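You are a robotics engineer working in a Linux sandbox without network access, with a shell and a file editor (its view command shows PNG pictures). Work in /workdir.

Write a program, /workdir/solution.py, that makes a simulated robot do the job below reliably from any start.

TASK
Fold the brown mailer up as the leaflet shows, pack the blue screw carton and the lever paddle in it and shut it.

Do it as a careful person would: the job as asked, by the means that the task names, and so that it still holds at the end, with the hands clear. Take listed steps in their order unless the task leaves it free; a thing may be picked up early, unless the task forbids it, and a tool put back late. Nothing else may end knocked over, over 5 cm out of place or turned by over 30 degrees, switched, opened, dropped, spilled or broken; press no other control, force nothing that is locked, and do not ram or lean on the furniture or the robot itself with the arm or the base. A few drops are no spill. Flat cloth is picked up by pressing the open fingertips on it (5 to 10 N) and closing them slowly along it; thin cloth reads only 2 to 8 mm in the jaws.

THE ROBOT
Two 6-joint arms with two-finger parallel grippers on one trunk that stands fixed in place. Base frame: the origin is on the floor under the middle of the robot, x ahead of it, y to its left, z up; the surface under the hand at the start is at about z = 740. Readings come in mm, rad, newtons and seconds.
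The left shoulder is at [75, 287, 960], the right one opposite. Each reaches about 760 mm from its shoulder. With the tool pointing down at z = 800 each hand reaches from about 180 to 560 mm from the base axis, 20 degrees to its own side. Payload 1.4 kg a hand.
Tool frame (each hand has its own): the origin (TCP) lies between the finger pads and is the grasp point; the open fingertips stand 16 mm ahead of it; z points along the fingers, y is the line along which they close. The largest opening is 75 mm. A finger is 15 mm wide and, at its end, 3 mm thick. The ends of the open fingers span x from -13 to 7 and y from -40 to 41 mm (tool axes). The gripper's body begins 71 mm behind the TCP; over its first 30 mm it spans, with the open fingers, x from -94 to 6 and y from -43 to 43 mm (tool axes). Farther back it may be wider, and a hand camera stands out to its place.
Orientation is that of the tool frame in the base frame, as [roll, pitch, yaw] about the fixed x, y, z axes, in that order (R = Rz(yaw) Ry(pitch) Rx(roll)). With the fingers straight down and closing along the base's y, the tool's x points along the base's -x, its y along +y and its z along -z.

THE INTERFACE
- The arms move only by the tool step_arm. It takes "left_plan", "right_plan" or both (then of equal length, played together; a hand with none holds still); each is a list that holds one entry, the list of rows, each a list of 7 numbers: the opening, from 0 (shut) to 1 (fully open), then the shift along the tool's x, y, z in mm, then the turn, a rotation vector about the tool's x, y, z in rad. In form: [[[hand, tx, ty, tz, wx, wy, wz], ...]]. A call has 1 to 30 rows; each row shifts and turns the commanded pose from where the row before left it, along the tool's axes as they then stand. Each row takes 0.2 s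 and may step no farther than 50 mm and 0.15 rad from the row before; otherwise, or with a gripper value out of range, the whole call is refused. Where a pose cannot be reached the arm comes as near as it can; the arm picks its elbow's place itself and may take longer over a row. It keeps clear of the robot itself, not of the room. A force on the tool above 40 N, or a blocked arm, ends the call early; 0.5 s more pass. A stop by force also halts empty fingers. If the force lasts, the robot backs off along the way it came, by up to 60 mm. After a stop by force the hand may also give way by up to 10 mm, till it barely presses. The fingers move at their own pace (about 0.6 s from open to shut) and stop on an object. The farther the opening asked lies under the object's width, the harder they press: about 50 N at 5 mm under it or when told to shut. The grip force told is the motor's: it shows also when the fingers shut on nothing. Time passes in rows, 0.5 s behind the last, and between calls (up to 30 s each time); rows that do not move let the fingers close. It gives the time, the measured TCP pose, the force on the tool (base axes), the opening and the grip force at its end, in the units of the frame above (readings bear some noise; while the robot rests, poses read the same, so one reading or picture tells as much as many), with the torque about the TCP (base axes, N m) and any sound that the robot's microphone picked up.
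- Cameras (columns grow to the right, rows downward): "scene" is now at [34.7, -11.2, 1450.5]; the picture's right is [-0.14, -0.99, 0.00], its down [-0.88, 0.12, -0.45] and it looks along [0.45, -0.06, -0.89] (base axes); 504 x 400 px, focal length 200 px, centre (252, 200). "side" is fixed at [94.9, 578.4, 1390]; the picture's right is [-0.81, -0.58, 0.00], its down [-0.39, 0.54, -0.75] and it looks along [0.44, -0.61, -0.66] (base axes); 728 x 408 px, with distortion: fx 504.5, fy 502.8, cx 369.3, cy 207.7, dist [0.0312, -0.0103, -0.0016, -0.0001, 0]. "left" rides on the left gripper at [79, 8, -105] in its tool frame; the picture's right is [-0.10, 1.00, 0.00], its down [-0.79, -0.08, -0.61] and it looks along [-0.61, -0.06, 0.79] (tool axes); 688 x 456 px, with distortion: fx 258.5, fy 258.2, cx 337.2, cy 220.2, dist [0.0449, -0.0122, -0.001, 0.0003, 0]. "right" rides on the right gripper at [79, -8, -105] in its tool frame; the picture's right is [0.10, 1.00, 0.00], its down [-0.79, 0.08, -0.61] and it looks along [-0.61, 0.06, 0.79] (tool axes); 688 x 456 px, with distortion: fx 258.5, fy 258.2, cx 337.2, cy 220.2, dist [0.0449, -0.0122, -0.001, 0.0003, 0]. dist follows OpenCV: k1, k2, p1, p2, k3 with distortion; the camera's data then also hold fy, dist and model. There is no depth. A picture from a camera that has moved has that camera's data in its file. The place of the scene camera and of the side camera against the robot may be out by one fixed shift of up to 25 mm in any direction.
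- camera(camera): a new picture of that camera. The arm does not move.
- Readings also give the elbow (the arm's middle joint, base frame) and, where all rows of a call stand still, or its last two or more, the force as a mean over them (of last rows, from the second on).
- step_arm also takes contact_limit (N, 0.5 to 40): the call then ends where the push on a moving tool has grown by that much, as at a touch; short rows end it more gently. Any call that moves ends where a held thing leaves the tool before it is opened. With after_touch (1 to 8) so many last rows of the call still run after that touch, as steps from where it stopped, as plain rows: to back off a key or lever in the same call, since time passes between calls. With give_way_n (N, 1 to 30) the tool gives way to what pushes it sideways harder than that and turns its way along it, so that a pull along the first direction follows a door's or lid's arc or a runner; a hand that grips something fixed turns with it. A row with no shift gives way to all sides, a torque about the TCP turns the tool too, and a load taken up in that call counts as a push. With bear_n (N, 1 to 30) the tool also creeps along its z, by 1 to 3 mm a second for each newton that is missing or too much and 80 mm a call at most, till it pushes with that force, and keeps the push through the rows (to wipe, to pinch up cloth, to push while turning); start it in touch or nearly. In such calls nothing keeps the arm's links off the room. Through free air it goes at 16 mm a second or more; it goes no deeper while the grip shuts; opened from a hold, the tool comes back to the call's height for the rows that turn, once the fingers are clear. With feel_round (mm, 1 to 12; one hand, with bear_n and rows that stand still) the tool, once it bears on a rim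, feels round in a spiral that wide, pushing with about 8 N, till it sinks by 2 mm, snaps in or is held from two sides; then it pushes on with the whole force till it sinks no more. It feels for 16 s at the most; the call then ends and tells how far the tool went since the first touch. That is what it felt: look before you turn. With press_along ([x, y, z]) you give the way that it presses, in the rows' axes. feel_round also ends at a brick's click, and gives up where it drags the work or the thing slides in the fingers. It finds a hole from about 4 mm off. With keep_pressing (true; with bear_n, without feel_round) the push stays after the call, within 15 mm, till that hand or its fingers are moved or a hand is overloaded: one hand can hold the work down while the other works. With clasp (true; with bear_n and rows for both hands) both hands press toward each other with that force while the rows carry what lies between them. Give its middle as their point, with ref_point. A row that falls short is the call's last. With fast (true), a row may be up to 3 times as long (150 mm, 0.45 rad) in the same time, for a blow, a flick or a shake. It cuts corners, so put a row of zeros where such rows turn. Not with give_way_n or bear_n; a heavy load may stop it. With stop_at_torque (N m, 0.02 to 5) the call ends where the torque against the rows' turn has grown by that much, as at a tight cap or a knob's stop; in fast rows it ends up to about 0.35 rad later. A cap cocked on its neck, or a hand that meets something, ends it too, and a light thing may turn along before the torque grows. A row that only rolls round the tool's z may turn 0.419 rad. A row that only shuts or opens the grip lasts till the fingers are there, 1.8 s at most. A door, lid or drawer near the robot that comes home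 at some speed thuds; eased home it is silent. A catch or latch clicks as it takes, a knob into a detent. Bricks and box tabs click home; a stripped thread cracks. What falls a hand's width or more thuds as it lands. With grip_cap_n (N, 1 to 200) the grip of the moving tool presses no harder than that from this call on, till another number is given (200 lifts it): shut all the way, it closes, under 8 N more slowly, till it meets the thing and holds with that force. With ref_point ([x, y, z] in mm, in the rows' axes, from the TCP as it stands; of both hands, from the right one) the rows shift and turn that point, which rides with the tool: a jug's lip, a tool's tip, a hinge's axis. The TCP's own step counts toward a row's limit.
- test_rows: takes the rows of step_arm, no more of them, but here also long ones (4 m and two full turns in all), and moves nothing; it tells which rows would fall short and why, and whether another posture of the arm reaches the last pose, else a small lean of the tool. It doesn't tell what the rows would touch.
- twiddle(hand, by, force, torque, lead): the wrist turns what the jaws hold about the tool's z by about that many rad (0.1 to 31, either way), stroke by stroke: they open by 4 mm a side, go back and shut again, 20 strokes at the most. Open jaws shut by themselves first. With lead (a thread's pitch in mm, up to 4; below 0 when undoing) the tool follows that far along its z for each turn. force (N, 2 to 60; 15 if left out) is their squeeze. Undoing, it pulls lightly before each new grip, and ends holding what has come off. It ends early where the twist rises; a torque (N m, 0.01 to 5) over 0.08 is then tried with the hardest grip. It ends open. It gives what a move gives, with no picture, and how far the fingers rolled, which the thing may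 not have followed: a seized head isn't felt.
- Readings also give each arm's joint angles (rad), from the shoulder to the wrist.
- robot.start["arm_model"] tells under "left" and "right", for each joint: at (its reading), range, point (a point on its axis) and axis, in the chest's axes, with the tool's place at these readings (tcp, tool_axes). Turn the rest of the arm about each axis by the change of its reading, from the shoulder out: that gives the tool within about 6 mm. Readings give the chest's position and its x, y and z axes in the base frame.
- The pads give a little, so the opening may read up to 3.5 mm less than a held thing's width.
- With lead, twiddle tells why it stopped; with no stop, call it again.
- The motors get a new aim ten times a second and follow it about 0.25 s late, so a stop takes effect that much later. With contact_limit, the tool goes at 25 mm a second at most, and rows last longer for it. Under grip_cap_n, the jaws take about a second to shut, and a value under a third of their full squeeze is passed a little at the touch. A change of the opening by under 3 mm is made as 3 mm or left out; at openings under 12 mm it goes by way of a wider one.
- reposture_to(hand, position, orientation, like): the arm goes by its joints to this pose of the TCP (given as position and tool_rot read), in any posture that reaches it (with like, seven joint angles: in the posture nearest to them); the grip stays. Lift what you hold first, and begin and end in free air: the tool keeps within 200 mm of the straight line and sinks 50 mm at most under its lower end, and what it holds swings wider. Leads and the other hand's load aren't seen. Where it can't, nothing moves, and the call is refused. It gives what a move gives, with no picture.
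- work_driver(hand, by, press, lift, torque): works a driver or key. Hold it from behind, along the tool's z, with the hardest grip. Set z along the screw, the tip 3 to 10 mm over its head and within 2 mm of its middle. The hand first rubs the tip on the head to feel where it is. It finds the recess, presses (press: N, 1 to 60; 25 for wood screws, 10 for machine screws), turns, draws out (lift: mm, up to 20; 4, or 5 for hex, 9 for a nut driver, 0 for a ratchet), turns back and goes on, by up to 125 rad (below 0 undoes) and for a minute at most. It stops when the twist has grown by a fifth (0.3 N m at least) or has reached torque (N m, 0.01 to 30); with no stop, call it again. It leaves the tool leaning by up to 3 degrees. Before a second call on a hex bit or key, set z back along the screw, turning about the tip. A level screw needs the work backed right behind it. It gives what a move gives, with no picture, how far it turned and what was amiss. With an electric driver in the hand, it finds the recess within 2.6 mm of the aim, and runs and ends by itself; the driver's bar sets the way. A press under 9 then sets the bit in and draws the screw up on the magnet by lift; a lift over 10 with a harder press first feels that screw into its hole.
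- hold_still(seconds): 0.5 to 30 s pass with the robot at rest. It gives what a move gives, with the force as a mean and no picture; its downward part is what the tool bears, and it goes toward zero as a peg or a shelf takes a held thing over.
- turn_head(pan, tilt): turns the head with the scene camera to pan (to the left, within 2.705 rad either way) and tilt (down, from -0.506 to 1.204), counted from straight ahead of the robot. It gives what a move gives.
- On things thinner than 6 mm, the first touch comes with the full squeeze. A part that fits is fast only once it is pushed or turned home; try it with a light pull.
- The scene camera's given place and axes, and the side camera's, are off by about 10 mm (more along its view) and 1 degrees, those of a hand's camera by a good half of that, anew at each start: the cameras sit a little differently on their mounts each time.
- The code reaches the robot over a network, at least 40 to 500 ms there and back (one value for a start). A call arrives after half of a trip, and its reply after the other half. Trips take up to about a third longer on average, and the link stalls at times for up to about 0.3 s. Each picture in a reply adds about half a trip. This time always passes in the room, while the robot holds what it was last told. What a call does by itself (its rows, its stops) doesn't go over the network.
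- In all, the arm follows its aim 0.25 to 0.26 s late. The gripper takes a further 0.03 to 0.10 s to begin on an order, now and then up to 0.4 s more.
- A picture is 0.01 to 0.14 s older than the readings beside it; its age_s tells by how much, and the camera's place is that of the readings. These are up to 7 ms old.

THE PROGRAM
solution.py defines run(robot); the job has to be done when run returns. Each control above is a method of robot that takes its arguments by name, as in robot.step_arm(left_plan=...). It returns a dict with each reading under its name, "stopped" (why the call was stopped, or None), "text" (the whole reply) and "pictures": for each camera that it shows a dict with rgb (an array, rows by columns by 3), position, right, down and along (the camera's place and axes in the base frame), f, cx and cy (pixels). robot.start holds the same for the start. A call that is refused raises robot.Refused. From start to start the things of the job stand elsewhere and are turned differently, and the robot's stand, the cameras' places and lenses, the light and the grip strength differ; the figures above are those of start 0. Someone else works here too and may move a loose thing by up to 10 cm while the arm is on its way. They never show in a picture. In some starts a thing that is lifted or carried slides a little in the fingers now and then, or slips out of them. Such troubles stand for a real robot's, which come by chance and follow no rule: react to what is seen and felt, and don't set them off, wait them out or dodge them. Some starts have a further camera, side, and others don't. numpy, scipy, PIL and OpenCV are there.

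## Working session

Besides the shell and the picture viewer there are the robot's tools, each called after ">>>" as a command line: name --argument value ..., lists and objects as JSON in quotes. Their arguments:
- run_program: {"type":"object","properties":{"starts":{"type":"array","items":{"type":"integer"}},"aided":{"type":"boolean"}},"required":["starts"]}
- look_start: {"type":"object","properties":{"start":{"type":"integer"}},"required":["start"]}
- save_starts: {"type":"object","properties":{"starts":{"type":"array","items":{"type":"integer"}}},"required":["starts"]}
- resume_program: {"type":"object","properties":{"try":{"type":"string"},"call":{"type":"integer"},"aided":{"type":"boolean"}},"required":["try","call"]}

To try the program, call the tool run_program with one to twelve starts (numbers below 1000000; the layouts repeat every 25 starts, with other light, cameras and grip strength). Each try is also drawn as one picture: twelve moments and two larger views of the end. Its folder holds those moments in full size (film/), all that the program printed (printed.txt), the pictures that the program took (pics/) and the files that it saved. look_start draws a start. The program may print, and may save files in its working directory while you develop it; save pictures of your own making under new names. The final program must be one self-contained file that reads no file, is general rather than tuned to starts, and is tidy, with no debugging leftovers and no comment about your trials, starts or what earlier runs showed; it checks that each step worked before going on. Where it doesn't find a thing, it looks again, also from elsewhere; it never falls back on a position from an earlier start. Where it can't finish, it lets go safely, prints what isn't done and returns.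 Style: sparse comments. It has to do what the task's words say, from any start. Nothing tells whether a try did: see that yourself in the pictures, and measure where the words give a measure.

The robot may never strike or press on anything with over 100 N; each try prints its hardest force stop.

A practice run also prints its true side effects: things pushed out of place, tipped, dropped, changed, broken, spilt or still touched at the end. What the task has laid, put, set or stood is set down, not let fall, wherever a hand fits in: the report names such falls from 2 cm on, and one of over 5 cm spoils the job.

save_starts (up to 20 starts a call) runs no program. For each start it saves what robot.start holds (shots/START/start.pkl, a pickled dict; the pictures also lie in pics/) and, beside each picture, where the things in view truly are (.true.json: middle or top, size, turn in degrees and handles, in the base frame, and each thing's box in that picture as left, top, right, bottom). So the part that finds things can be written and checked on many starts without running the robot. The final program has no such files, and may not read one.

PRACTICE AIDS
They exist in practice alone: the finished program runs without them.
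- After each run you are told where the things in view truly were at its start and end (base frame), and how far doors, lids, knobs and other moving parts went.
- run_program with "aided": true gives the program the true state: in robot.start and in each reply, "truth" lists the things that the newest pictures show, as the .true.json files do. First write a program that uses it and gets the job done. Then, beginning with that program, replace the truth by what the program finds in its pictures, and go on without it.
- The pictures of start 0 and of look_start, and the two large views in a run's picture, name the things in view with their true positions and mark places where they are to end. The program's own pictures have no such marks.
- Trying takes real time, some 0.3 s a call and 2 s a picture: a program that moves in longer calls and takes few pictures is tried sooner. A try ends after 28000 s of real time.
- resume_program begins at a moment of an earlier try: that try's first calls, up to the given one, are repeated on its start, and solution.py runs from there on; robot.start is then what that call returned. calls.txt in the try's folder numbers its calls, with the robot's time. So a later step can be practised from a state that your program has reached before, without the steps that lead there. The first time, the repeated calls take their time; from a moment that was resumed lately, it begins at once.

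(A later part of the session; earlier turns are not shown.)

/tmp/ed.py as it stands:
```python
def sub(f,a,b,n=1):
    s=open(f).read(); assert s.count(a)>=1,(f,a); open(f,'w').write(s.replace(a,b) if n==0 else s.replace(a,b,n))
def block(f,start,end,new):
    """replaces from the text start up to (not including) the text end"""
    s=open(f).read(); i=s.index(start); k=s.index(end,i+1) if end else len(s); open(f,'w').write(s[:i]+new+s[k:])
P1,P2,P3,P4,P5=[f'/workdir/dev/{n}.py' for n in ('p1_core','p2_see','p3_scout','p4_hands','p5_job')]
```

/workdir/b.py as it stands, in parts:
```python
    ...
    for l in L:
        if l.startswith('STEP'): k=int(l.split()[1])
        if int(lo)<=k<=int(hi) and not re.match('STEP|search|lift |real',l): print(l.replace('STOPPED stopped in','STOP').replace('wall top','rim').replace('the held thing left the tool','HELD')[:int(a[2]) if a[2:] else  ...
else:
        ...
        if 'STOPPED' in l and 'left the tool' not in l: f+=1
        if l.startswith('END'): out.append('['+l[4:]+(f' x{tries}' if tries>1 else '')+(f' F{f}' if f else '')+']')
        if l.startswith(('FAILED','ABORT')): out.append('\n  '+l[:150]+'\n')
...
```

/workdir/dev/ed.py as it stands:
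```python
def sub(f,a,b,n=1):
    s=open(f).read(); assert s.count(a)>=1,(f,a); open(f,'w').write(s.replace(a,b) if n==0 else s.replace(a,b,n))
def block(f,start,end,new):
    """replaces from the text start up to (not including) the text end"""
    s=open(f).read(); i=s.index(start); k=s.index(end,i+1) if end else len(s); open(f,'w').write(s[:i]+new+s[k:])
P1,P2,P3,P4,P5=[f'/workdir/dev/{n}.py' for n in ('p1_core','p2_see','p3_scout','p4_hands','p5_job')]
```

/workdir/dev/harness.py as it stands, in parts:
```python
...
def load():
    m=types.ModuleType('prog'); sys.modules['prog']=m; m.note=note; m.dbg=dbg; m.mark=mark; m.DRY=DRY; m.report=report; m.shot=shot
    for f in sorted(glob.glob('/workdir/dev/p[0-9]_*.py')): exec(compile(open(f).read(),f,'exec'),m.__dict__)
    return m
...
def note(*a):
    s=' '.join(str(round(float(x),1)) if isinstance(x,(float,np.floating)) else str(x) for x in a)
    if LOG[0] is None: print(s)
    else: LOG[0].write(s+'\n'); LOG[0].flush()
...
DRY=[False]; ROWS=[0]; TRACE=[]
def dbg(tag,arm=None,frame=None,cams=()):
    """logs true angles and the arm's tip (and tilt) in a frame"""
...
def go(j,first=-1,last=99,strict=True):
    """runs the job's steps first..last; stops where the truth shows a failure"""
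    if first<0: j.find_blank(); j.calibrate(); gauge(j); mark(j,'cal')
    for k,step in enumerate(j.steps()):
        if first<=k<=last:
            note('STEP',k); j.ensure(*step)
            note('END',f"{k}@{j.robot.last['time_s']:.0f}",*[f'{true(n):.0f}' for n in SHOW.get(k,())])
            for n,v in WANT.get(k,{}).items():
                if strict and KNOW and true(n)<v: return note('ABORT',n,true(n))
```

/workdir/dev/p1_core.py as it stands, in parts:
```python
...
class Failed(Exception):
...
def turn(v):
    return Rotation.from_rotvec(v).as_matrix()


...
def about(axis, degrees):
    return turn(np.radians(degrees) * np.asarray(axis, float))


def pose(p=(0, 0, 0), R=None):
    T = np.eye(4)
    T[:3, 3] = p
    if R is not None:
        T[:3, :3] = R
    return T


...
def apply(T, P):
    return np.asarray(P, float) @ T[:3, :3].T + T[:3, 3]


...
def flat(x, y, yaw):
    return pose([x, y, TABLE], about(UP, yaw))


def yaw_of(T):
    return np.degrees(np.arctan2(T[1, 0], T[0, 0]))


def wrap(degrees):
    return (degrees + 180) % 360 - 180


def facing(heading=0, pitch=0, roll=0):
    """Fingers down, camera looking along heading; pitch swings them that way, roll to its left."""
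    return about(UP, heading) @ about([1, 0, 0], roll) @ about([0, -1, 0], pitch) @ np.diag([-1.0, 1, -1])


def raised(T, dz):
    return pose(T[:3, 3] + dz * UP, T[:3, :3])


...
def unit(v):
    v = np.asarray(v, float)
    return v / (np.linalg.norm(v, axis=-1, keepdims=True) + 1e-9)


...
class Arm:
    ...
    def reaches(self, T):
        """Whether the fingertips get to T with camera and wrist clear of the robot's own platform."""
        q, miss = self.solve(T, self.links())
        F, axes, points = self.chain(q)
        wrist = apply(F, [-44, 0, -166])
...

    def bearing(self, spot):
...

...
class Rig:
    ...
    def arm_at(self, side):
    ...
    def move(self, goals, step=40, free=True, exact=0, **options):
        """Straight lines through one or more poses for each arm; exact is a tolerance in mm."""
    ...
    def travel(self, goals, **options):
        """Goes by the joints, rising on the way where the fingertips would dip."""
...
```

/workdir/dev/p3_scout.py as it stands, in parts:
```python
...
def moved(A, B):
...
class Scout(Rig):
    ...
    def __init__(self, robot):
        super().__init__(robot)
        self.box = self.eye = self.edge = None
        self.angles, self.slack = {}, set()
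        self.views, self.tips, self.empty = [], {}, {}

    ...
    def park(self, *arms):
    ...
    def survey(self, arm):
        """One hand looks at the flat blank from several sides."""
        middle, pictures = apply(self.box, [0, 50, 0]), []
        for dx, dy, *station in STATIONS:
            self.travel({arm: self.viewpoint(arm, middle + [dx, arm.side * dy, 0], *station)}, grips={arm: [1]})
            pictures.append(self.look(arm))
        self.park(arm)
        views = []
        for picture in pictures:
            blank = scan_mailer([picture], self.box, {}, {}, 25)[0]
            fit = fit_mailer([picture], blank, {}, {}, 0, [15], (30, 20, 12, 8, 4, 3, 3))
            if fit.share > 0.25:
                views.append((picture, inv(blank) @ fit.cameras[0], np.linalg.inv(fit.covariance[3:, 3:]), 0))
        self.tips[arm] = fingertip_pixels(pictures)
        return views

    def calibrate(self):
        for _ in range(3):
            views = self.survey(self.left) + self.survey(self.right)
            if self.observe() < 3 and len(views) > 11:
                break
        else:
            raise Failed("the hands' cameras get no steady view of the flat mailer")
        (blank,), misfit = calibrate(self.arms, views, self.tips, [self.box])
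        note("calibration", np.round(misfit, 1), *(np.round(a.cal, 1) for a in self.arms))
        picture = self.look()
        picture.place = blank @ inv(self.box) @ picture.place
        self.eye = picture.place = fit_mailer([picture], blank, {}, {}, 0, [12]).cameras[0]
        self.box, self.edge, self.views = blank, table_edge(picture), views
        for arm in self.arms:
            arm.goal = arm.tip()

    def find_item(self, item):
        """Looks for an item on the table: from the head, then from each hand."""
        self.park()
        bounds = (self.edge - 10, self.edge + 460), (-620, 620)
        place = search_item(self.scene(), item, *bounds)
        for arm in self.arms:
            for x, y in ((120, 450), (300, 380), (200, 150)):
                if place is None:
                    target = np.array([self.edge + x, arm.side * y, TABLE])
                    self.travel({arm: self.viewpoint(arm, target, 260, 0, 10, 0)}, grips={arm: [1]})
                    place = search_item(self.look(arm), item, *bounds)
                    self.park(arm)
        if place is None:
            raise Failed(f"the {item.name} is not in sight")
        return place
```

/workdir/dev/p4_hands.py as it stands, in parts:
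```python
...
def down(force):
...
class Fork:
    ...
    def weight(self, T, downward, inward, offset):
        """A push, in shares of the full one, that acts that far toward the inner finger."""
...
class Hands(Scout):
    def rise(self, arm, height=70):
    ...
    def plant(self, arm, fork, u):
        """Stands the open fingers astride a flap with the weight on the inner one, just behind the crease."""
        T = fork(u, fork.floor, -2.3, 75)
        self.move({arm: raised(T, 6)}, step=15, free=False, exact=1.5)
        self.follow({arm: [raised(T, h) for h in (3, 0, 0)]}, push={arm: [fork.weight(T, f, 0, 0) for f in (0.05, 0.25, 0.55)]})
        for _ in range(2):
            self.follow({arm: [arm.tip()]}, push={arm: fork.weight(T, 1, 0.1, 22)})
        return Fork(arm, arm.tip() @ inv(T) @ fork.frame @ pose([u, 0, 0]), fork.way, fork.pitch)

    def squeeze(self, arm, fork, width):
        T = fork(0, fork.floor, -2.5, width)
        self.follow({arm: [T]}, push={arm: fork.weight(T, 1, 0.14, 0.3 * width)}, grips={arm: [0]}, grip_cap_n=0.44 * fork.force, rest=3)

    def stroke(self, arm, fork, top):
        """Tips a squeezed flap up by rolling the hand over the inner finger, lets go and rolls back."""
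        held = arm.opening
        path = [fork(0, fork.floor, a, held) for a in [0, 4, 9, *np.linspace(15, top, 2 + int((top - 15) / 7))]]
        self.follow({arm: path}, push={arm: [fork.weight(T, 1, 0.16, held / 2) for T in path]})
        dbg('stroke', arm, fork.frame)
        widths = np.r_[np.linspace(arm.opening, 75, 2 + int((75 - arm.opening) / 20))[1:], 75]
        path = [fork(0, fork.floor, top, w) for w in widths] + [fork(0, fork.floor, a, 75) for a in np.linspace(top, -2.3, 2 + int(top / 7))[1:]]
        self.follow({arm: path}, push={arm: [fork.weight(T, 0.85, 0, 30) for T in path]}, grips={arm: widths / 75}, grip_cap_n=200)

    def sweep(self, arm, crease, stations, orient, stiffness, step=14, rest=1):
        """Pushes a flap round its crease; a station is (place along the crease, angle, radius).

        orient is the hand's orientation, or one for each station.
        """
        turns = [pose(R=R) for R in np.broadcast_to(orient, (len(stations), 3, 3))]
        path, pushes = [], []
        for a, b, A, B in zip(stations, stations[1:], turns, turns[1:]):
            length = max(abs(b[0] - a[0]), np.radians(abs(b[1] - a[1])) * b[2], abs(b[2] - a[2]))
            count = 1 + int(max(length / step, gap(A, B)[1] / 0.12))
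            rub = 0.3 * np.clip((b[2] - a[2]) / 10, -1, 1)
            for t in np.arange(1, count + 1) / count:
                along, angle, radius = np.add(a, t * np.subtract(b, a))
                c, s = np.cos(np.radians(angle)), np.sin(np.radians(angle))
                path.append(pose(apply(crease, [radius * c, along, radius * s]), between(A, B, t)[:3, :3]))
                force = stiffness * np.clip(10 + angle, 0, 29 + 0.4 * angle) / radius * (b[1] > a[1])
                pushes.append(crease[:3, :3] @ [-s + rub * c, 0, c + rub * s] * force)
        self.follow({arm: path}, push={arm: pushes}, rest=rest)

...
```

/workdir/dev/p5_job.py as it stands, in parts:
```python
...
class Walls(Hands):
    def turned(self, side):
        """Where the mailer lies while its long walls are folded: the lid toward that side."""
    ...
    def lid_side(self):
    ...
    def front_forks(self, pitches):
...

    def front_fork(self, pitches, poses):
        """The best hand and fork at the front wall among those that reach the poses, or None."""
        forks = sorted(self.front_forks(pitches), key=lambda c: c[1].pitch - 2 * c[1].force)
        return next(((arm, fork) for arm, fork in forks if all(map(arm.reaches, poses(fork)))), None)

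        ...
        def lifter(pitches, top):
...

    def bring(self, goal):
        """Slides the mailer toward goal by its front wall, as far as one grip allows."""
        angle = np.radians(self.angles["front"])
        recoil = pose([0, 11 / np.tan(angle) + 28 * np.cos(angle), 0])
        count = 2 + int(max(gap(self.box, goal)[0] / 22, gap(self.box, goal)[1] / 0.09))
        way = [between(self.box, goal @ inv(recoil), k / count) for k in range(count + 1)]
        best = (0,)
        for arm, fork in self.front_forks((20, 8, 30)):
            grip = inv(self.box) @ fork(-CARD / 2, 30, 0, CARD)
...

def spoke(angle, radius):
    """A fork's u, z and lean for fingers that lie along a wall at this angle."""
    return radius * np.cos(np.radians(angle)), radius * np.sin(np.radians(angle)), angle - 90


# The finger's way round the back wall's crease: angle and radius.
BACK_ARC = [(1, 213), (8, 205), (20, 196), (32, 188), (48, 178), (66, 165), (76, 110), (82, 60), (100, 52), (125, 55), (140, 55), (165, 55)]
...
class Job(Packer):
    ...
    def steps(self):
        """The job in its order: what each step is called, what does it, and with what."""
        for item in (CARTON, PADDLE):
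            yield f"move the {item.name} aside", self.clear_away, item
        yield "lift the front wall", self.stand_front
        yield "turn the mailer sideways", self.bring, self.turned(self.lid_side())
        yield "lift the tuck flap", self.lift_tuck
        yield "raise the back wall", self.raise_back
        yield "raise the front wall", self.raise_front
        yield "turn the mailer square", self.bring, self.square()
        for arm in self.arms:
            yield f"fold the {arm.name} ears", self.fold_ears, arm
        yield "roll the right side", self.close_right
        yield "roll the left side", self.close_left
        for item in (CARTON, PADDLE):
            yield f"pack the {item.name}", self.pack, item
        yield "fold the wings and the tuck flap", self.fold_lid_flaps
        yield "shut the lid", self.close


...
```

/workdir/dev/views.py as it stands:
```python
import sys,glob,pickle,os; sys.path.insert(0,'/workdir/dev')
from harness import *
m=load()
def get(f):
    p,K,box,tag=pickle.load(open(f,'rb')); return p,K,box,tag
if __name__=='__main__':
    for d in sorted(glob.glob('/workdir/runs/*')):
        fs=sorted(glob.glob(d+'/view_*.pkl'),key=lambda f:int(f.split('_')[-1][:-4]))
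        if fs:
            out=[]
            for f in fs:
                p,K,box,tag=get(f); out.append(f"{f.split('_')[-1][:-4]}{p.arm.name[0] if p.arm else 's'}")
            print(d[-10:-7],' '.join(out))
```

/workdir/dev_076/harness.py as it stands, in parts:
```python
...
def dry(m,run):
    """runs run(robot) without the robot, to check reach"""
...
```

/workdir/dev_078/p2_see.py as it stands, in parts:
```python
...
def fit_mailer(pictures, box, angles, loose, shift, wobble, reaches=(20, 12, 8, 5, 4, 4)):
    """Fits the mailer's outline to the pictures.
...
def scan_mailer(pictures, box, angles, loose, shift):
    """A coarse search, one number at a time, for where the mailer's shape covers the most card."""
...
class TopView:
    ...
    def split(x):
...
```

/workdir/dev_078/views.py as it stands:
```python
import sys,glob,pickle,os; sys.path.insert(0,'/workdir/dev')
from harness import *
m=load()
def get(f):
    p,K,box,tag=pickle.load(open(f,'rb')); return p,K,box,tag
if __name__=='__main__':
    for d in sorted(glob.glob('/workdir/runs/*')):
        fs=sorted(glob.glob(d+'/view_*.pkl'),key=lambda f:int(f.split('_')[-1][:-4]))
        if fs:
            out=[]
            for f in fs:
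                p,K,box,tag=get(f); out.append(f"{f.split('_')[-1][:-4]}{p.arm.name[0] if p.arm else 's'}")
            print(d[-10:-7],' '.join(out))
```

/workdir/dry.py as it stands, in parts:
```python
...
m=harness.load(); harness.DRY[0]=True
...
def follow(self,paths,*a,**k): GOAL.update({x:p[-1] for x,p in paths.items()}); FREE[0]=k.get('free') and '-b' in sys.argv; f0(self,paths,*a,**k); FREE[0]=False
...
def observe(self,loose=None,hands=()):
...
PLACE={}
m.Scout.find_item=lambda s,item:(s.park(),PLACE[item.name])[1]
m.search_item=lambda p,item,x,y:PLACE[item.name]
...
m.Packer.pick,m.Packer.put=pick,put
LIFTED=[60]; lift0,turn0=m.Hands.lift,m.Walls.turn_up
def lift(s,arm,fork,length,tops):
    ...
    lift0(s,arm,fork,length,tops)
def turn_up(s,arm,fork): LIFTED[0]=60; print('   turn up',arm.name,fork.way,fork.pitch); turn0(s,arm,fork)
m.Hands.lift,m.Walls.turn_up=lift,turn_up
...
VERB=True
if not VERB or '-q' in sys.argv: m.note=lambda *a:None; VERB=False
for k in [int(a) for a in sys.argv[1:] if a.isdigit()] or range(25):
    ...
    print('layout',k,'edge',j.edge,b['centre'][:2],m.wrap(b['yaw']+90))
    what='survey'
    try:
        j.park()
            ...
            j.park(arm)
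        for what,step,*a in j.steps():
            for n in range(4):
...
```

```bash
cd /workdir/dev; python - <<'EOF'
from ed import *
sub(P3,'''        views = []
        for picture in pictures:
            blank = scan_mailer([picture], self.box, {}, {}, 25)[0]
''','''        starts, views = [self.box @ pose([x, y, 0]) for x in (-60, -30, 0, 30, 60) for y in (-60, -30, 0, 30, 60)], []
        blank = max((fit_mailer(pictures[:1], B, {}, {}, 20, [0], (30, 20, 12, 8, 4)) for B in starts), key=lambda f: f.share).box
        for picture in pictures:
''')
sub(P3,"if self.observe() < 3 and len(views) > 11:","if self.observe() < 3 and len(views) > 13:")
block(P4,'    def squeeze(self','    def stroke(','''    def squeeze(self, arm, fork, width):
        """Shuts the jaws on the flap's edge; where the outer finger passes over it, tilts the hand further."""
        for lean in (-2.5, -4.5, -6.5):
            T = fork(0, fork.floor, lean, width)
            self.follow({arm: [T]}, push={arm: fork.weight(T, 1, 0.14, 0.3 * width)}, grips={arm: [0]}, grip_cap_n=0.44 * fork.force, rest=3)
            note('squeeze', lean, arm.opening)
            if arm.opening > 40 or DRY[0]:
                return
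            self.spread(arm, fork, 0, lean - 2)
        raise Failed("the jaws slip over the flap's edge")

    def spread(self, arm, fork, lean, end):
        """Opens the jaws and rolls the hand from lean to end, all on the inner fingertip."""
        widths = np.r_[np.linspace(arm.opening, 75, 2 + int((75 - arm.opening) / 20))[1:], 75]
        path = [fork(0, fork.floor, lean, w) for w in widths] + [fork(0, fork.floor, a, 75) for a in np.linspace(lean, end, 2 + int(lean / 7))[1:]]
        self.follow({arm: path}, push={arm: [fork.weight(T, 0.85, 0, 30) for T in path]}, grips={arm: widths / 75}, grip_cap_n=200)

''')
block(P4,"        widths = np.r_[np.linspace(arm.opening, 75, 2 + int((75 - arm.opening) / 20))[1:], 75]\n        path = [fork(0, fork.floor, top, w)","\n    def sweep(","        self.spread(arm, fork, top, -2.3)\n")
block(P5,'    def front_fork(self','    def bring(','''    def lifter(self):
        """The hand and fork that can lift the front wall where it lies, or None."""
        for arm, fork in self.front_forks((0, 8, 16)):
            poses = raised(fork(-5, 3, 0, 75), 95), fork(-12, 3, -3, 60), fork(5, 3, 46, 75), fork(-12, 3, 46, 20)
            if fork.force > 24 and all(map(arm.reaches, poses)):
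                return arm, fork

    def strokes(self, goal):
        """Ways to push the blank by its edge, best first: the fingertip's track and where the blank ends."""
        found, limit = [], max(self.edge + 430, apply(self.box, EDGE_POINTS)[:, 0].max() + 3)
        items = np.array([place[:3, 3] for place in self.places.values()])
        for x, y, way, s, skew in ((*edge, s, skew) for edge in PUSH_EDGES for s in (1, -1) for skew in (-25, 0, 25)):
            point, inward = np.array([s * x, y, 0]), about(UP, way)[0] * [s, -1, 0]
            force, lever = about(UP, skew) @ inward, point - BALANCE
            spin = np.cross(lever, force) / GYRATION ** 2
            scale = 10 / np.linalg.norm(force + np.cross(spin, lever))
            step = pose(BALANCE) @ pose(force * scale, turn(spin * scale)) @ pose(-BALANCE)
            box, track = self.box, [apply(self.box, point - d * inward) for d in (17, 10, 3)]
            for _ in range(16):
                box = box @ step
                outline = apply(box, EDGE_POINTS[::3])
                track = track + [apply(box, point - 3 * inward)]
                if outline[:, 0].max() > limit or np.linalg.norm(outline[:, None] - items, axis=-1).min() < 50:
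                    break
                if min(spot[0] for spot in track) > self.edge + 30 and apply(box, BALANCE)[0] > self.edge + 60:
                    found.append((moved(box, goal) + 80 * gap(box, goal)[1], track, box))
        return [stroke[1:] for stroke in sorted(found, key=lambda stroke: stroke[0])]

    def shove(self, goal):
        """Slides the flat blank toward goal with one fingertip on the table behind its edge."""
        for track, box in self.strokes(goal):
            arm, way = self.arm_at(np.sign(track[0][1] + track[-1][1])), unit(track[-1] - track[0])
            tries = (pose(R=about(UP, arm.bearing(track[0])) @ facing(0, lean)) for lean in (0, 10, 20, 30))
            T = next((T for T in tries if T[:3, 2] @ way < 0.15 and all(
                arm.reaches(pose(spot) @ T) for spot in (track[0] + 70 * UP, track[-1], track[-1] + 70 * UP))), None)
            if T is not None:
                break
        else:
            raise Failed("no hand can move the mailer")
        path = [pose(spot - 2 * UP) @ T for spot in track]
        note('shove', arm.name, apply(inv(self.box), track[2]), track[0], track[-1], T[:3, 2], '->', box[:2, 3], wrap(yaw_of(box) + 90))
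        self.travel({arm: raised(path[0], 70)}, grips={arm: [0]})
        if self.observe() < 6:
            self.move({arm: raised(path[0], 9)}, step=18, free=False, exact=2)
            self.follow({arm: [raised(path[0], h) for h in (6, 3, 0)]}, push={arm: [down(f) for f in (0, 2, 4)]})
            self.follow({arm: path}, push={arm: 3 * way - 4 * UP})
            dbg('shoved', arm, None)
            self.box = box
        self.rise(arm)
        self.park(arm)
        self.observe()

    def stand_front(self):
        """Lifts the front wall far enough to serve as a handle."""
        angle, goal = self.angles.get("front", 0), self.turned(self.lid_side())
        if angle > 45:
            return True
        for _ in range(4):
            if self.lifter():
                break
            self.shove(goal)
        else:
            raise Failed("no hand reaches the front wall")
        self.slack.add("front")
        self.lift(*self.lifter(), 64.9, (32, 42, 40) if angle < 20 else (42, 40))
        self.park()
        self.angles["front"] = 45
        self.observe({"front": 25})
        return self.angles["front"] > 45

''')
block(P5,'def spoke(','# The finger\'s way round the back','''# Where the blank's right half can be pushed: a point on its edge and the way into the card.
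PUSH_EDGES = [(200, 52.5, -90), (200, -52.5, 90), (227.5, 0, 180), (141, -86, 180), (141, 86, 180), (50, -121.4, 90), (108, -118, 90),
              (138, 187, 180), (116, 211.5, -109), (77, 256, 180), (35, 289.5, -90)]
BALANCE, GYRATION = np.array([0, 52, 0]), 135


''')
sub(P3,"self.views, self.tips, self.empty = [], {}, {}","self.views, self.tips, self.empty, self.places = [], {}, {}, {}")
sub(P3,'''            raise Failed(f"the {item.name} is not in sight")
''','''            raise Failed(f"the {item.name} is not in sight")
        self.places[item.name] = place
''')
D='/workdir/dry.py'
sub(D,"lambda s,item:(s.park(),PLACE[item.name])[1]","lambda s,item:(s.park(),s.places.update(PLACE),PLACE[item.name])[2]")
sub(D,"lift0,turn0=m.Hands.lift,m.Walls.turn_up","lift0=m.Hands.lift")
block(D,"def turn_up(","FILL=","m.Hands.lift=lift\n")
sub(D,"m.note=lambda *a:None;","m.note=lambda *a:a[0]=='shove' and harness.note('  ',*a);")
sub(D,"for what,step,*a in j.steps():","for what,step,*a in __import__('itertools').islice(j.steps(),4 if '-s' in sys.argv else 99):")
sub(D,"    what='survey'\n","    what='survey'; m.STATIONS=[] if '-s' in sys.argv else m.STATIONS\n")
EOF
python - <<'EOF'
import sys; sys.path.insert(0,'/workdir/dev')
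import harness,numpy as np,cv2; m=harness.load()
ij=np.argwhere(m.FLAT_MAP<255)/2-300; c=ij.mean(0); r=np.linalg.norm(ij-c,axis=1); print(c,r.mean(),np.sqrt((r**2).mean()))
EOF
cd ..; (python dry.py -q -s 1 3 8 10 12 14 > /tmp/a.txt &  python dry.py -q -s 16 18 21 22 23 24 > /tmp/b.txt; wait); cat /tmp/a.txt /tmp/b.txt | grep -v "bring:" | cut -c1-200
```

```text
[57.3  0. ] 136.96911259079346 146.97874864098108
layout 1 edge 239.0 [423.0, -30.0] 19.0
   shove left [-117.   214.3    0. ] [598.6 159.  740. ] [427.6 153.9 740. ] [ 0.5 -0.1 -0.9] -> [374.6 -84.5] 48.8
   front lift left 1 8 25 (32, 42, 40)
  !! clearance arms/platform [185.4  -0.5] stand_front:85 lift:59 plant:69
  !! clearance arms/platform [188.5  -5.9] stand_front:85 lift:59 plant:70
  !! clearance arms/platform [211.3  -5.2] stand_front:85 lift:63 stroke:98 spread:90
layout 3 edge 290.0 [449.0, -89.0] 11.0
   shove left [-200.    55.5    0. ] [479.1 120.6 740. ] [322.9  76.2 740. ] [ 0.2 -0.1 -1. ] -> [ 409.7 -112.3] 40.2
   shove right [144.  86.   0.] [ 577.4 -177.5  740. ] [546.9  -8.2 740. ] [ 0.5  0.1 -0.9] -> [381.9 -38.3] 69.5
   front lift left 1 8 25 (32, 42, 40)
layout 8 edge 242.0 [426.0, -13.0] 11.0
   shove left [-117.   214.3    0. ] [626.2 149.7 740. ] [456.2 168.5 740. ] [ 0.5 -0.1 -0.9] -> [370.5 -60.2] 40.8
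   front lift left 1 0 25 (32, 42, 40)
layout 10 edge 293.0 [544.0, -71.0] -134.0
   shove right [-144.   86.    0.] [ 597.9 -242.6  740. ] [546.2 -78.1 740. ] [ 0.3  0.  -0.9] -> [465.7  69. ] -120.5
   front lift left -1 0 25 (32, 42, 40)
layout 12 edge 293.0 [435.0, 82.0] -13.0
   shove right [200.   55.5   0. ] [ 457.7 -128.5  740. ] [329.2 -93.7 740. ] [ 0.  0. -1.] -> [403.1 100.2] -36.4
   front lift right -1 8 25 (32, 42, 40)
layout 14 edge 239.0 [422.0, 19.0] -19.0
   front lift right -1 16 25 (32, 42, 40)
layout 16 edge 242.0 [402.0, -59.0] 26.0
   front lift left 1 16 25 (32, 42, 40)
layout 18 edge 293.0 [464.0, 69.0] 12.0
   shove left [-200.    55.5    0. ] [490.4 279.1 740. ] [347.  185.7 740. ] [ 0.  0. -1.] -> [443.3   1.9] 43.2
   front lift left 1 8 25 (32, 42, 40)
layout 21 edge 335.0 [474.0, -111.0] -8.0
   shove right [144.  86.   0.] [ 537.2 -279.4  740. ] [ 476.7 -117.9  740. ] [ 0.2  0.  -1. ] -> [449.5  47.6] -21.5
   shove right [117.  214.3   0. ] [ 616.6 -149.   740. ] [ 446.  -136.3  740. ] [ 0.5  0.1 -0.9] -> [403.6 104.1] -51.4
   shove left [-144.   86.    0.] [580.7 135.6 740. ] [542.5  19.6 740. ] [ 0.5 -0.2 -0.9] -> [378.6  55.5] -71.5
   shove left [-108. -121.    0.] [438.2 217.8 740. ] [486.6 179.9 740. ] [ 0.  0. -1.] -> [398.6  43.7] -81.1
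  !! Failed lift the front wall Failed('no hand reaches the front wall') stand_front:83
layout 22 edge 287.0 [512.0, -150.0] -119.0
   shove right [-144.   86.    0.] [ 608.5 -301.8  740. ] [ 516.  -156.3  740. ] [ 0.5 -0.  -0.9] -> [400.1 -35. ] -105.5
   front lift right -1 8 25 (32, 42, 40)
layout 23 edge 293.0 [434.0, 96.0] -40.0
   shove right [117.  214.3   0. ] [ 530.2 -143.4  740. ] [372.4 -77.3 740. ] [ 0.2  0.1 -1. ] -> [408.3 164.2] -69.8
   front lift left -1 0 25 (32, 42, 40)
layout 24 edge 242.0 [446.0, -204.0] 54.0
   front lift right 1 16 25 (32, 42, 40)
```

```bash
cd /workdir; cat > dev/an21.py <<'EOF'
import sys,pickle; sys.path.insert(0,'/workdir/dev')
from an13 import *
class R: pass
r=R(); r.start=pickle.load(open(f'/workdir/shots/3/start.pkl','rb')); j=Job(r)
for l in (25,35,50,65,85,105,125):
  row=[]
  for x in (370,400,430,460):
    s=''
    for y in range(-200,151,50):
        j.box=flat(x,y,l-90); f=j.lifter(); s+='.' if not f else ('lmn' if f[0].side>0 else 'RST')[f[1].pitch//8]
    row.append(s)
  print(l,*row)
EOF
python dev/an21.py
```

```text
25 T.nmllll ...nmlll ...nnmmm .....nnn
35 R.mlllll ..mmllll ....mlll ....nmmm
50 RRmlllll R..mllll T..mllll ....mlll
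65 RRRmllll RS.mllll RT..mlll ST..mlll
85 RRRSllll RRRTmlll RRST.lll RRS..mll
105 RRRRSlll RRRRSlll RRRRT.ll RRRST.ml
125 RRRRRlll RRRRRSll RRRRRSml RRRRS..m
```

```bash
cd /workdir/dev; python - <<'EOF'
from ed import *
block(P5,'    def stand_front(self):','        self.park()\n        self.angles["front"] = 45','''    def draw_near(self):
        """Moves the blank until a hand can lift its front wall."""
        s = self.lid_side()
        if not self.lifter():
            self.shove(flat(max(390, self.edge + 75), 65 * s, -90 + s * np.clip(s * wrap(yaw_of(self.box) + 90), 58, 95)))
        return self.lifter()

    def stand_front(self):
        """Lifts the front wall far enough to serve as a handle."""
        angle = self.angles.get("front", 0)
        if angle > 45 or not self.draw_near():
            return angle > 45
        self.slack.add("front")
        self.lift(*self.lifter(), 64.9, (32, 42, 40) if angle < 20 else (42, 40))
''')
sub(P5,'''        for item in (CARTON, PADDLE):
            yield f"move the {item.name} aside", self.clear_away, item
''','''        for _ in range(2):
            for item in (CARTON, PADDLE):
                yield f"move the {item.name} aside", self.clear_away, item
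            yield "move the mailer within reach", self.draw_near
''')
sub(P5,"BALANCE, GYRATION = np.array([0, 52, 0]), 135","BALANCE, GYRATION = np.array([0, 57, 0]), 145")
sub(P5,"tries=4","tries=5")
sub('harness.py',"    for k,step in enumerate(j.steps()):\n","    for k,step in enumerate(j.steps(),-4):\n        k=k if k>1 else (k+4)/5\n")
sub('/workdir/dry.py',"4 if '-s'","8 if '-s'")
sub('/workdir/b.py',"k=int(l.split()[1])","k=float(l.split()[1])")
sub('/workdir/b.py',"int(lo)<=k<=int(hi)","float(lo)<=k<=float(hi)")
sub('/workdir/b.py',"out.append('['+l[4:]","(tries>1 or f or ' ' in l[4:] or l[4:6] in ('12','13')) and out.append('['+l[4:]")
EOF
cd ..; (python dry.py -q -s 1 3 8 10 12 > /tmp/a.txt &  python dry.py -q -s 18 21 22 23 > /tmp/b.txt; wait); cat /tmp/a.txt /tmp/b.txt | grep -v "bring:" | cut -c1-200
```

```text
layout 1 edge 239.0 [423.0, -30.0] 19.0
   shove right [144.  86.   0.] [ 555.8 -151.4  740. ] [525.6 -20.8 740. ] [ 0.5  0.1 -0.9] -> [382.1  66. ] 28.0
   front lift left 1 0 25 (32, 42, 40)
layout 3 edge 290.0 [449.0, -89.0] 11.0
   shove right [144.  86.   0.] [ 563.6 -227.7  740. ] [ 553.3 -104.1  740. ] [ 0.3  0.  -0.9] -> [424.7   3.6] 19.2
   front lift left 1 16 25 (32, 42, 40)
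layout 8 edge 242.0 [426.0, -13.0] 11.0
   shove right [144.  86.   0.] [ 540.6 -151.7  740. ] [531.7 -38.  740. ] [ 0.3  0.1 -0.9] -> [404.5  71.3] 18.5
   front lift left 1 8 25 (32, 42, 40)
layout 10 edge 293.0 [544.0, -71.0] -134.0
   shove left [ 108. -121.    0.] [560.1 101.1 740. ] [395.3  52.9 740. ] [ 0.3 -0.1 -0.9] -> [468.5 -91.9] -104.9
   shove right [-144.   86.    0.] [ 599.1 -215.6  740. ] [ 525.8 -144.3  740. ] [ 0.5  0.1 -0.9] -> [393.9 -40.6] -97.3
   front lift right -1 0 25 (32, 42, 40)
layout 12 edge 293.0 [435.0, 82.0] -13.0
   shove left [-144.   86.    0.] [554.3 216.6 740. ] [529.4  44.4 740. ] [ 0.3 -0.1 -0.9] -> [390.7 -49.8] -25.0
   front lift right -1 0 25 (32, 42, 40)
layout 18 edge 293.0 [464.0, 69.0] 12.0
   shove left [-200.    55.5    0. ] [490.4 279.1 740. ] [325.9 228.5 740. ] [ 0.  0. -1.] -> [417.2  42.1] 41.6
   front lift left 1 0 25 (32, 42, 40)
layout 21 edge 335.0 [474.0, -111.0] -8.0
   shove right [200.   55.5   0. ] [ 515.  -318.7  740. ] [ 371.7 -266.8  740. ] [ 0.2 -0.  -1. ] -> [438.5 -70.3] -34.3
   front lift right -1 0 25 (32, 42, 40)
layout 22 edge 287.0 [512.0, -150.0] -119.0
   shove right [-144.   86.    0.] [ 608.5 -301.8  740. ] [ 515.5 -156.6  740. ] [ 0.5 -0.  -0.9] -> [399.7 -35.2] -105.5
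   front lift right -1 8 25 (32, 42, 40)
layout 23 edge 293.0 [434.0, 96.0] -40.0
   shove left [-230.5    0.     0. ] [591.2 283.3 740. ] [586.3 112.  740. ] [ 0.5 -0.  -0.9] -> [394.8 -16.2] -56.2
   front lift right -1 0 25 (32, 42, 40)
```

>>> run_program --starts '[3,10]' --aided true

```text
start 3: the program ran to its end; ended at 614 s after 335 calls; force stops 2, the hardest at 40 N; side effects: spares is still touched; spares right side is still touched; spares right inner is still touched; spares right roll is still touched; picture: runs/080_start3/film.png
truly, at the start (base frame, mm): brown mailer middle [449.0, -89.0, 741.0], turned -79.0 degrees; blue screw carton middle [570.0, 259.0, 750.0], turned 81.0 degrees; brown mailer inside top [453.0, -88.0, 743.0], turned -79.0 degrees; lever paddle middle [362.0, -327.0, 748.0], turned 29.0 degrees; brown mailer right front ear middle [384.0, -218.0, 741.0], turned to -0.0 degrees (shut 90.0, open 0.0); brown mailer front wall middle [361.0, -105.0, 741.0], turned to 0.0 degrees (shut 90.0, open 0.0); brown mailer right outer wall middle [472.0, -213.0, 741.0], turned to -0.0 degrees (shut 90.0, open 0.0); brown mailer right wall top middle [478.0, -248.0, 741.0], turned to 0.0 degrees (shut 90.0, open 0.0); brown mailer right inner wall middle [485.0, -283.0, 741.0], turned to 0.0 degrees (shut 90.0, open 0.0); brown mailer left front ear middle [341.0, 8.0, 741.0], turned to -0.0 degrees (shut 90.0, open 0.0); brown mailer right back ear middle [556.0, -186.0, 741.0], turned to 0.0 degrees (shut 90.0, open 0.0); brown mailer back wall middle [536.0, -73.0, 741.0], turned to -0.0 degrees (shut 90.0, open 0.0); brown mailer left outer wall middle [425.0, 35.0, 741.0], turned to -0.0 degrees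 (shut 90.0, open 0.0); brown mailer left wall top middle [419.0, 70.0, 741.0], turned to 0.0 degrees (shut 90.0, open 0.0); brown mailer right lid wing middle [642.0, -161.0, 741.0], turned to 0.0 degrees (shut 90.0, open 0.0); brown mailer left back ear middle [514.0, 40.0, 741.0], turned to 0.0 degrees (shut 90.0, open 0.0)
truly, at the end (base frame, mm): brown mailer middle [389.0, 14.0, 744.0], turned -88.0 degrees; blue screw carton middle [400.0, 452.0, 750.0], turned -2.0 degrees; brown mailer inside top [393.0, 14.0, 745.0], turned -88.0 degrees; lever paddle middle [397.0, -462.0, 748.0], turned -2.0 degrees; brown mailer right back ear middle [422.0, -75.0, 775.0], turned to 90.0 degrees (shut 90.0, open 0.0); brown mailer left front ear middle [352.0, 106.0, 774.0], turned to 81.8 degrees (shut 90.0, open 0.0); brown mailer right inner wall middle [391.0, -73.0, 779.0], turned to 111.9 degrees (shut 90.0, open 0.0); brown mailer right outer wall middle [392.0, -79.0, 776.0], turned to 90.4 degrees (shut 90.0, open 0.0); brown mailer left outer wall middle [385.0, 140.0, 744.0], turned to 0.6 degrees (shut 90.0, open 0.0); brown mailer right wall top middle [390.0, -76.0, 810.0], turned to 68.0 degrees (shut 90.0, open 0.0); brown mailer left back ear middle [416.0, 106.0, 775.0], turned to 88.2 degrees (shut 90.0, open 0.0); brown mailer right front ear middle [359.0, -77.0, 774.0], turned to 90.0 degrees (shut 90.0, open 0.0); brown mailer left wall top middle [383.0, 176.0, 744.0], turned to 0.0 degrees (shut 90.0, open 0.0); brown mailer right lid wing middle [463.0, -89.0, 863.0], turned to 0.0 degrees (shut 90.0, open 0.0); brown mailer back wall middle [444.0, 16.0, 778.0], turned to 91.2 degrees (shut 90.0, open 0.0); brown mailer left inner wall middle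 [382.0, 211.0, 745.0], turned to 0.0 degrees (shut 90.0, open 0.0)
truly, parts that move: brown mailer right front ear turns from 90 (shut) to 0 (open) degrees: -0 at the start, -60.6 to 156 on the way, 90 at the end; brown mailer front wall turns from 90 (shut) to 0 (open) degrees: 0 at the start, 0 to 157.8 on the way, 92.1 at the end; brown mailer right outer wall turns from 90 (shut) to 0 (open) degrees: -0 at the start, -0.1 to 90.6 on the way, 90.4 at the end; brown mailer right wall top turns from 90 (shut) to 0 (open) degrees: 0 at the start, 0 to 81.1 on the way, 68 at the end; brown mailer right inner wall turns from 90 (shut) to 0 (open) degrees: 0 at the start, 0 to 119.1 on the way, 111.9 at the end; brown mailer left front ear turns from 90 (shut) to 0 (open) degrees: -0 at the start, -67.4 to 154.3 on the way, 81.8 at the end; brown mailer right back ear turns from 90 (shut) to 0 (open) degrees: 0 at the start, -27.9 to 165.3 on the way, 90 at the end; brown mailer back wall turns from 90 (shut) to 0 (open) degrees: -0 at the start, -0 to 147 on the way, 91.2 at the end

start 10: the program ran to its end; ended at 679 s after 381 calls; force stops 0; side effects: spares is still touched; spares right inner is still touched; picture: runs/080_start10/film.png
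truly, at the start (base frame, mm): brown mailer middle [544.0, -71.0, 741.0], turned 136.0 degrees; blue screw carton middle [516.0, 201.0, 750.0], turned 173.0 degrees; brown mailer inside top [541.0, -74.0, 743.0], turned 136.0 degrees; lever paddle middle [454.0, -538.0, 748.0], turned -157.0 degrees; brown mailer tuck flap middle [363.0, -258.0, 741.0], turned to -0.0 degrees (shut 90.0, open 0.0); brown mailer left lid wing middle [497.0, -272.0, 741.0], turned to 0.0 degrees (shut 90.0, open 0.0)
truly, at the end (base frame, mm): brown mailer middle [378.0, -3.0, 741.0], turned -86.0 degrees; blue screw carton middle [398.0, 455.0, 750.0], turned 178.0 degrees; brown mailer inside top [382.0, -3.0, 743.0], turned -86.0 degrees; lever paddle middle [454.0, -538.0, 748.0], turned -157.0 degrees; brown mailer right front ear middle [352.0, -96.0, 773.0], turned to 89.5 degrees (shut 90.0, open 0.0); brown mailer right outer wall middle [385.0, -97.0, 774.0], turned to 89.7 degrees (shut 90.0, open 0.0); brown mailer right inner wall middle [384.0, -90.0, 776.0], turned to 98.4 degrees (shut 90.0, open 0.0); brown mailer right wall top middle [384.0, -93.0, 807.0], turned to 81.1 degrees (shut 90.0, open 0.0); brown mailer front wall middle [320.0, -8.0, 774.0], turned to 88.1 degrees (shut 90.0, open 0.0); brown mailer left inner wall middle [363.0, 193.0, 742.0], turned to -0.0 degrees (shut 90.0, open 0.0); brown mailer left wall top middle [366.0, 158.0, 742.0], turned to 0.0 degrees (shut 90.0, open 0.0); brown mailer back wall middle [434.0, 1.0, 774.0], turned to 91.0 degrees (shut 90.0, open 0.0); brown mailer right lid wing middle [460.0, -104.0, 858.0], turned to 0.2 degrees (shut 90.0, open 0.0); brown mailer left front ear middle [338.0, 88.0, 773.0],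 turned to 81.3 degrees (shut 90.0, open 0.0); brown mailer left outer wall middle [369.0, 122.0, 742.0], turned to 0.2 degrees (shut 90.0, open 0.0); brown mailer left back ear middle [402.0, 91.0, 772.0], turned to 84.5 degrees (shut 90.0, open 0.0)
truly, parts that move: brown mailer tuck flap turns from 90 (shut) to 0 (open) degrees: -0 at the start, -0 to 62.1 on the way, 21.6 at the end; brown mailer left lid wing turns from 90 (shut) to 0 (open) degrees: 0 at the start, 0 to 0.8 on the way, 0.7 at the end; brown mailer lid turns from 90 (shut) to 0 (open) degrees: -0 at the start, -44.1 to 9.8 on the way, -21.4 at the end; brown mailer right lid wing turns from 90 (shut) to 0 (open) degrees: 0 at the start, 0 to 0.2 on the way, 0.2 at the end; brown mailer left back ear turns from 90 (shut) to 0 (open) degrees: 0 at the start, -30.4 to 172 on the way, 84.5 at the end; brown mailer back wall turns from 90 (shut) to 0 (open) degrees: -0 at the start, -0.3 to 147.7 on the way, 91 at the end; brown mailer right wall top turns from 90 (shut) to 0 (open) degrees: 0 at the start, 0 to 82.8 on the way, 81.1 at the end; brown mailer right inner wall turns from 90 (shut) to 0 (open) degrees: 0 at the start, 0 to 111.2 on the way, 98.4 at the end
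```

```bash
cd /workdir; python b.py 2; grep -h -A3 "^shove" runs/080*/log.txt | cut -c1-150
```

```text
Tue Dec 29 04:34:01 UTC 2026
080_start3 [2@211 62 x2] [3@232 62] [4@259 29] [5@301 81 -20] [6@342 91 81] [7@369 90 77] [8@432 91 82 67 80] [9@498 87 84 62 86] 
  FAILED roll the right side left hand out of reach, approached as far as the arm can
 
  ~~~~~~~~~^^^^^^^^^^^^^^^^^^^^^^^^
  File "/workdir/dev/p1_core.py", line 303, in send
  raise Overload(origin[-1] + 1 - i) if "force" in trouble or "blocked" in trouble else Failed(trouble)
  prog.Failed: left hand out of reach, approached as far as the arm can

080_start10 
  FAILED move the screw carton aside the jaws missed the screw carton
 [0.0@113 x2] [0.4@170 x3] [2@246 61 x2] [3@267 61] [4@291 28] [5@331 81 -22] [6@369 91 80] [7@414 89 77 x2] [8@479 91 82 64 85] [9@546 86 82 66 87] [10@648 82 97 90] 
  FAILED roll the left side right hand out of reach, approached as far as the arm can
 
  ~~~~~~~~~^^^^^^^^^^^^^^^^^^^^^^^^
  File "/workdir/dev/p1_core.py", line 303, in send
  raise Overload(origin[-1] + 1 - i) if "force" in trouble or "blocked" in trouble else Failed(trouble)
  prog.Failed: right hand out of reach, approached as far as the arm can

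shove left [ 108. -121.    0.] [556.  100.7 740. ] [391.2  52.4 740. ] [ 0.3 -0.1 -0.9] -> [464.4 -92.3] -104.9
#76 obs err [-0. -0.] 0.0 moved [ 0. -0.] 0.0 share 95  | 
#79 shoved | box 2 31 9 |  | tip 185 4 2 off -8 -10 4 F 15 6 0 o0 g0
#82 obs err [-0.5  0.2] -0.0 moved [-51.2 -13.1] -20.1 share 94  | 
--
shove left [ 108. -121.    0.] [506.3  79.7 740. ] [351.    6.3 740. ] [ 0.3 -0.2 -0.9] -> [ 445.9 -125.2] -95.9
#84 obs err [-0.5  0.1] -0.1 moved [ 0. -0.] -0.0 share 96  | 
#88 shoved | box 8 38 12 |  | tip 184 3 2 off -9 -11 4 F 19 2 0 o0 g0
#91 obs err [ 0. -0.] 0.3 moved [-42.2 -10.2] -16.8 share 92  | 
--
shove right [-144.   86.    0.] [ 601.4 -259.8  740. ] [ 519.7 -155.7  740. ] [ 0.5  0.  -0.9] -> [398.  -40.3] -102.6
#93 obs err [-0. -0.] 0.3 moved [-0. -0.] 0.0 share 90  | 
#97 shoved | box 113 -20 9 |  | tip -39 15 2 off 3 -6 4 F 9 5 -0 o0 g37
#100 obs err [0.5 0.2] 0.5 moved [ 2.7 18.3] -0.9 share 84  | 
--
shove right [144.  86.   0.] [ 560.7 -224.6  740. ] [549.  -91.1 740. ] [ 0.3  0.1 -0.9] -> [419.   14.8] 20.0
#62 obs err [0. 0.] 0.0 moved [0. 0.] 0.0 share 96  | 
#68 shoved | box -80 -8 9 |  | tip 46 102 3 off 21 2 5 F -10 16 -8 o0 g0
#71 obs err [ 0.3 -0.1] 0.6 moved [23.1 -3.9] 0.6 share 96  | 
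```

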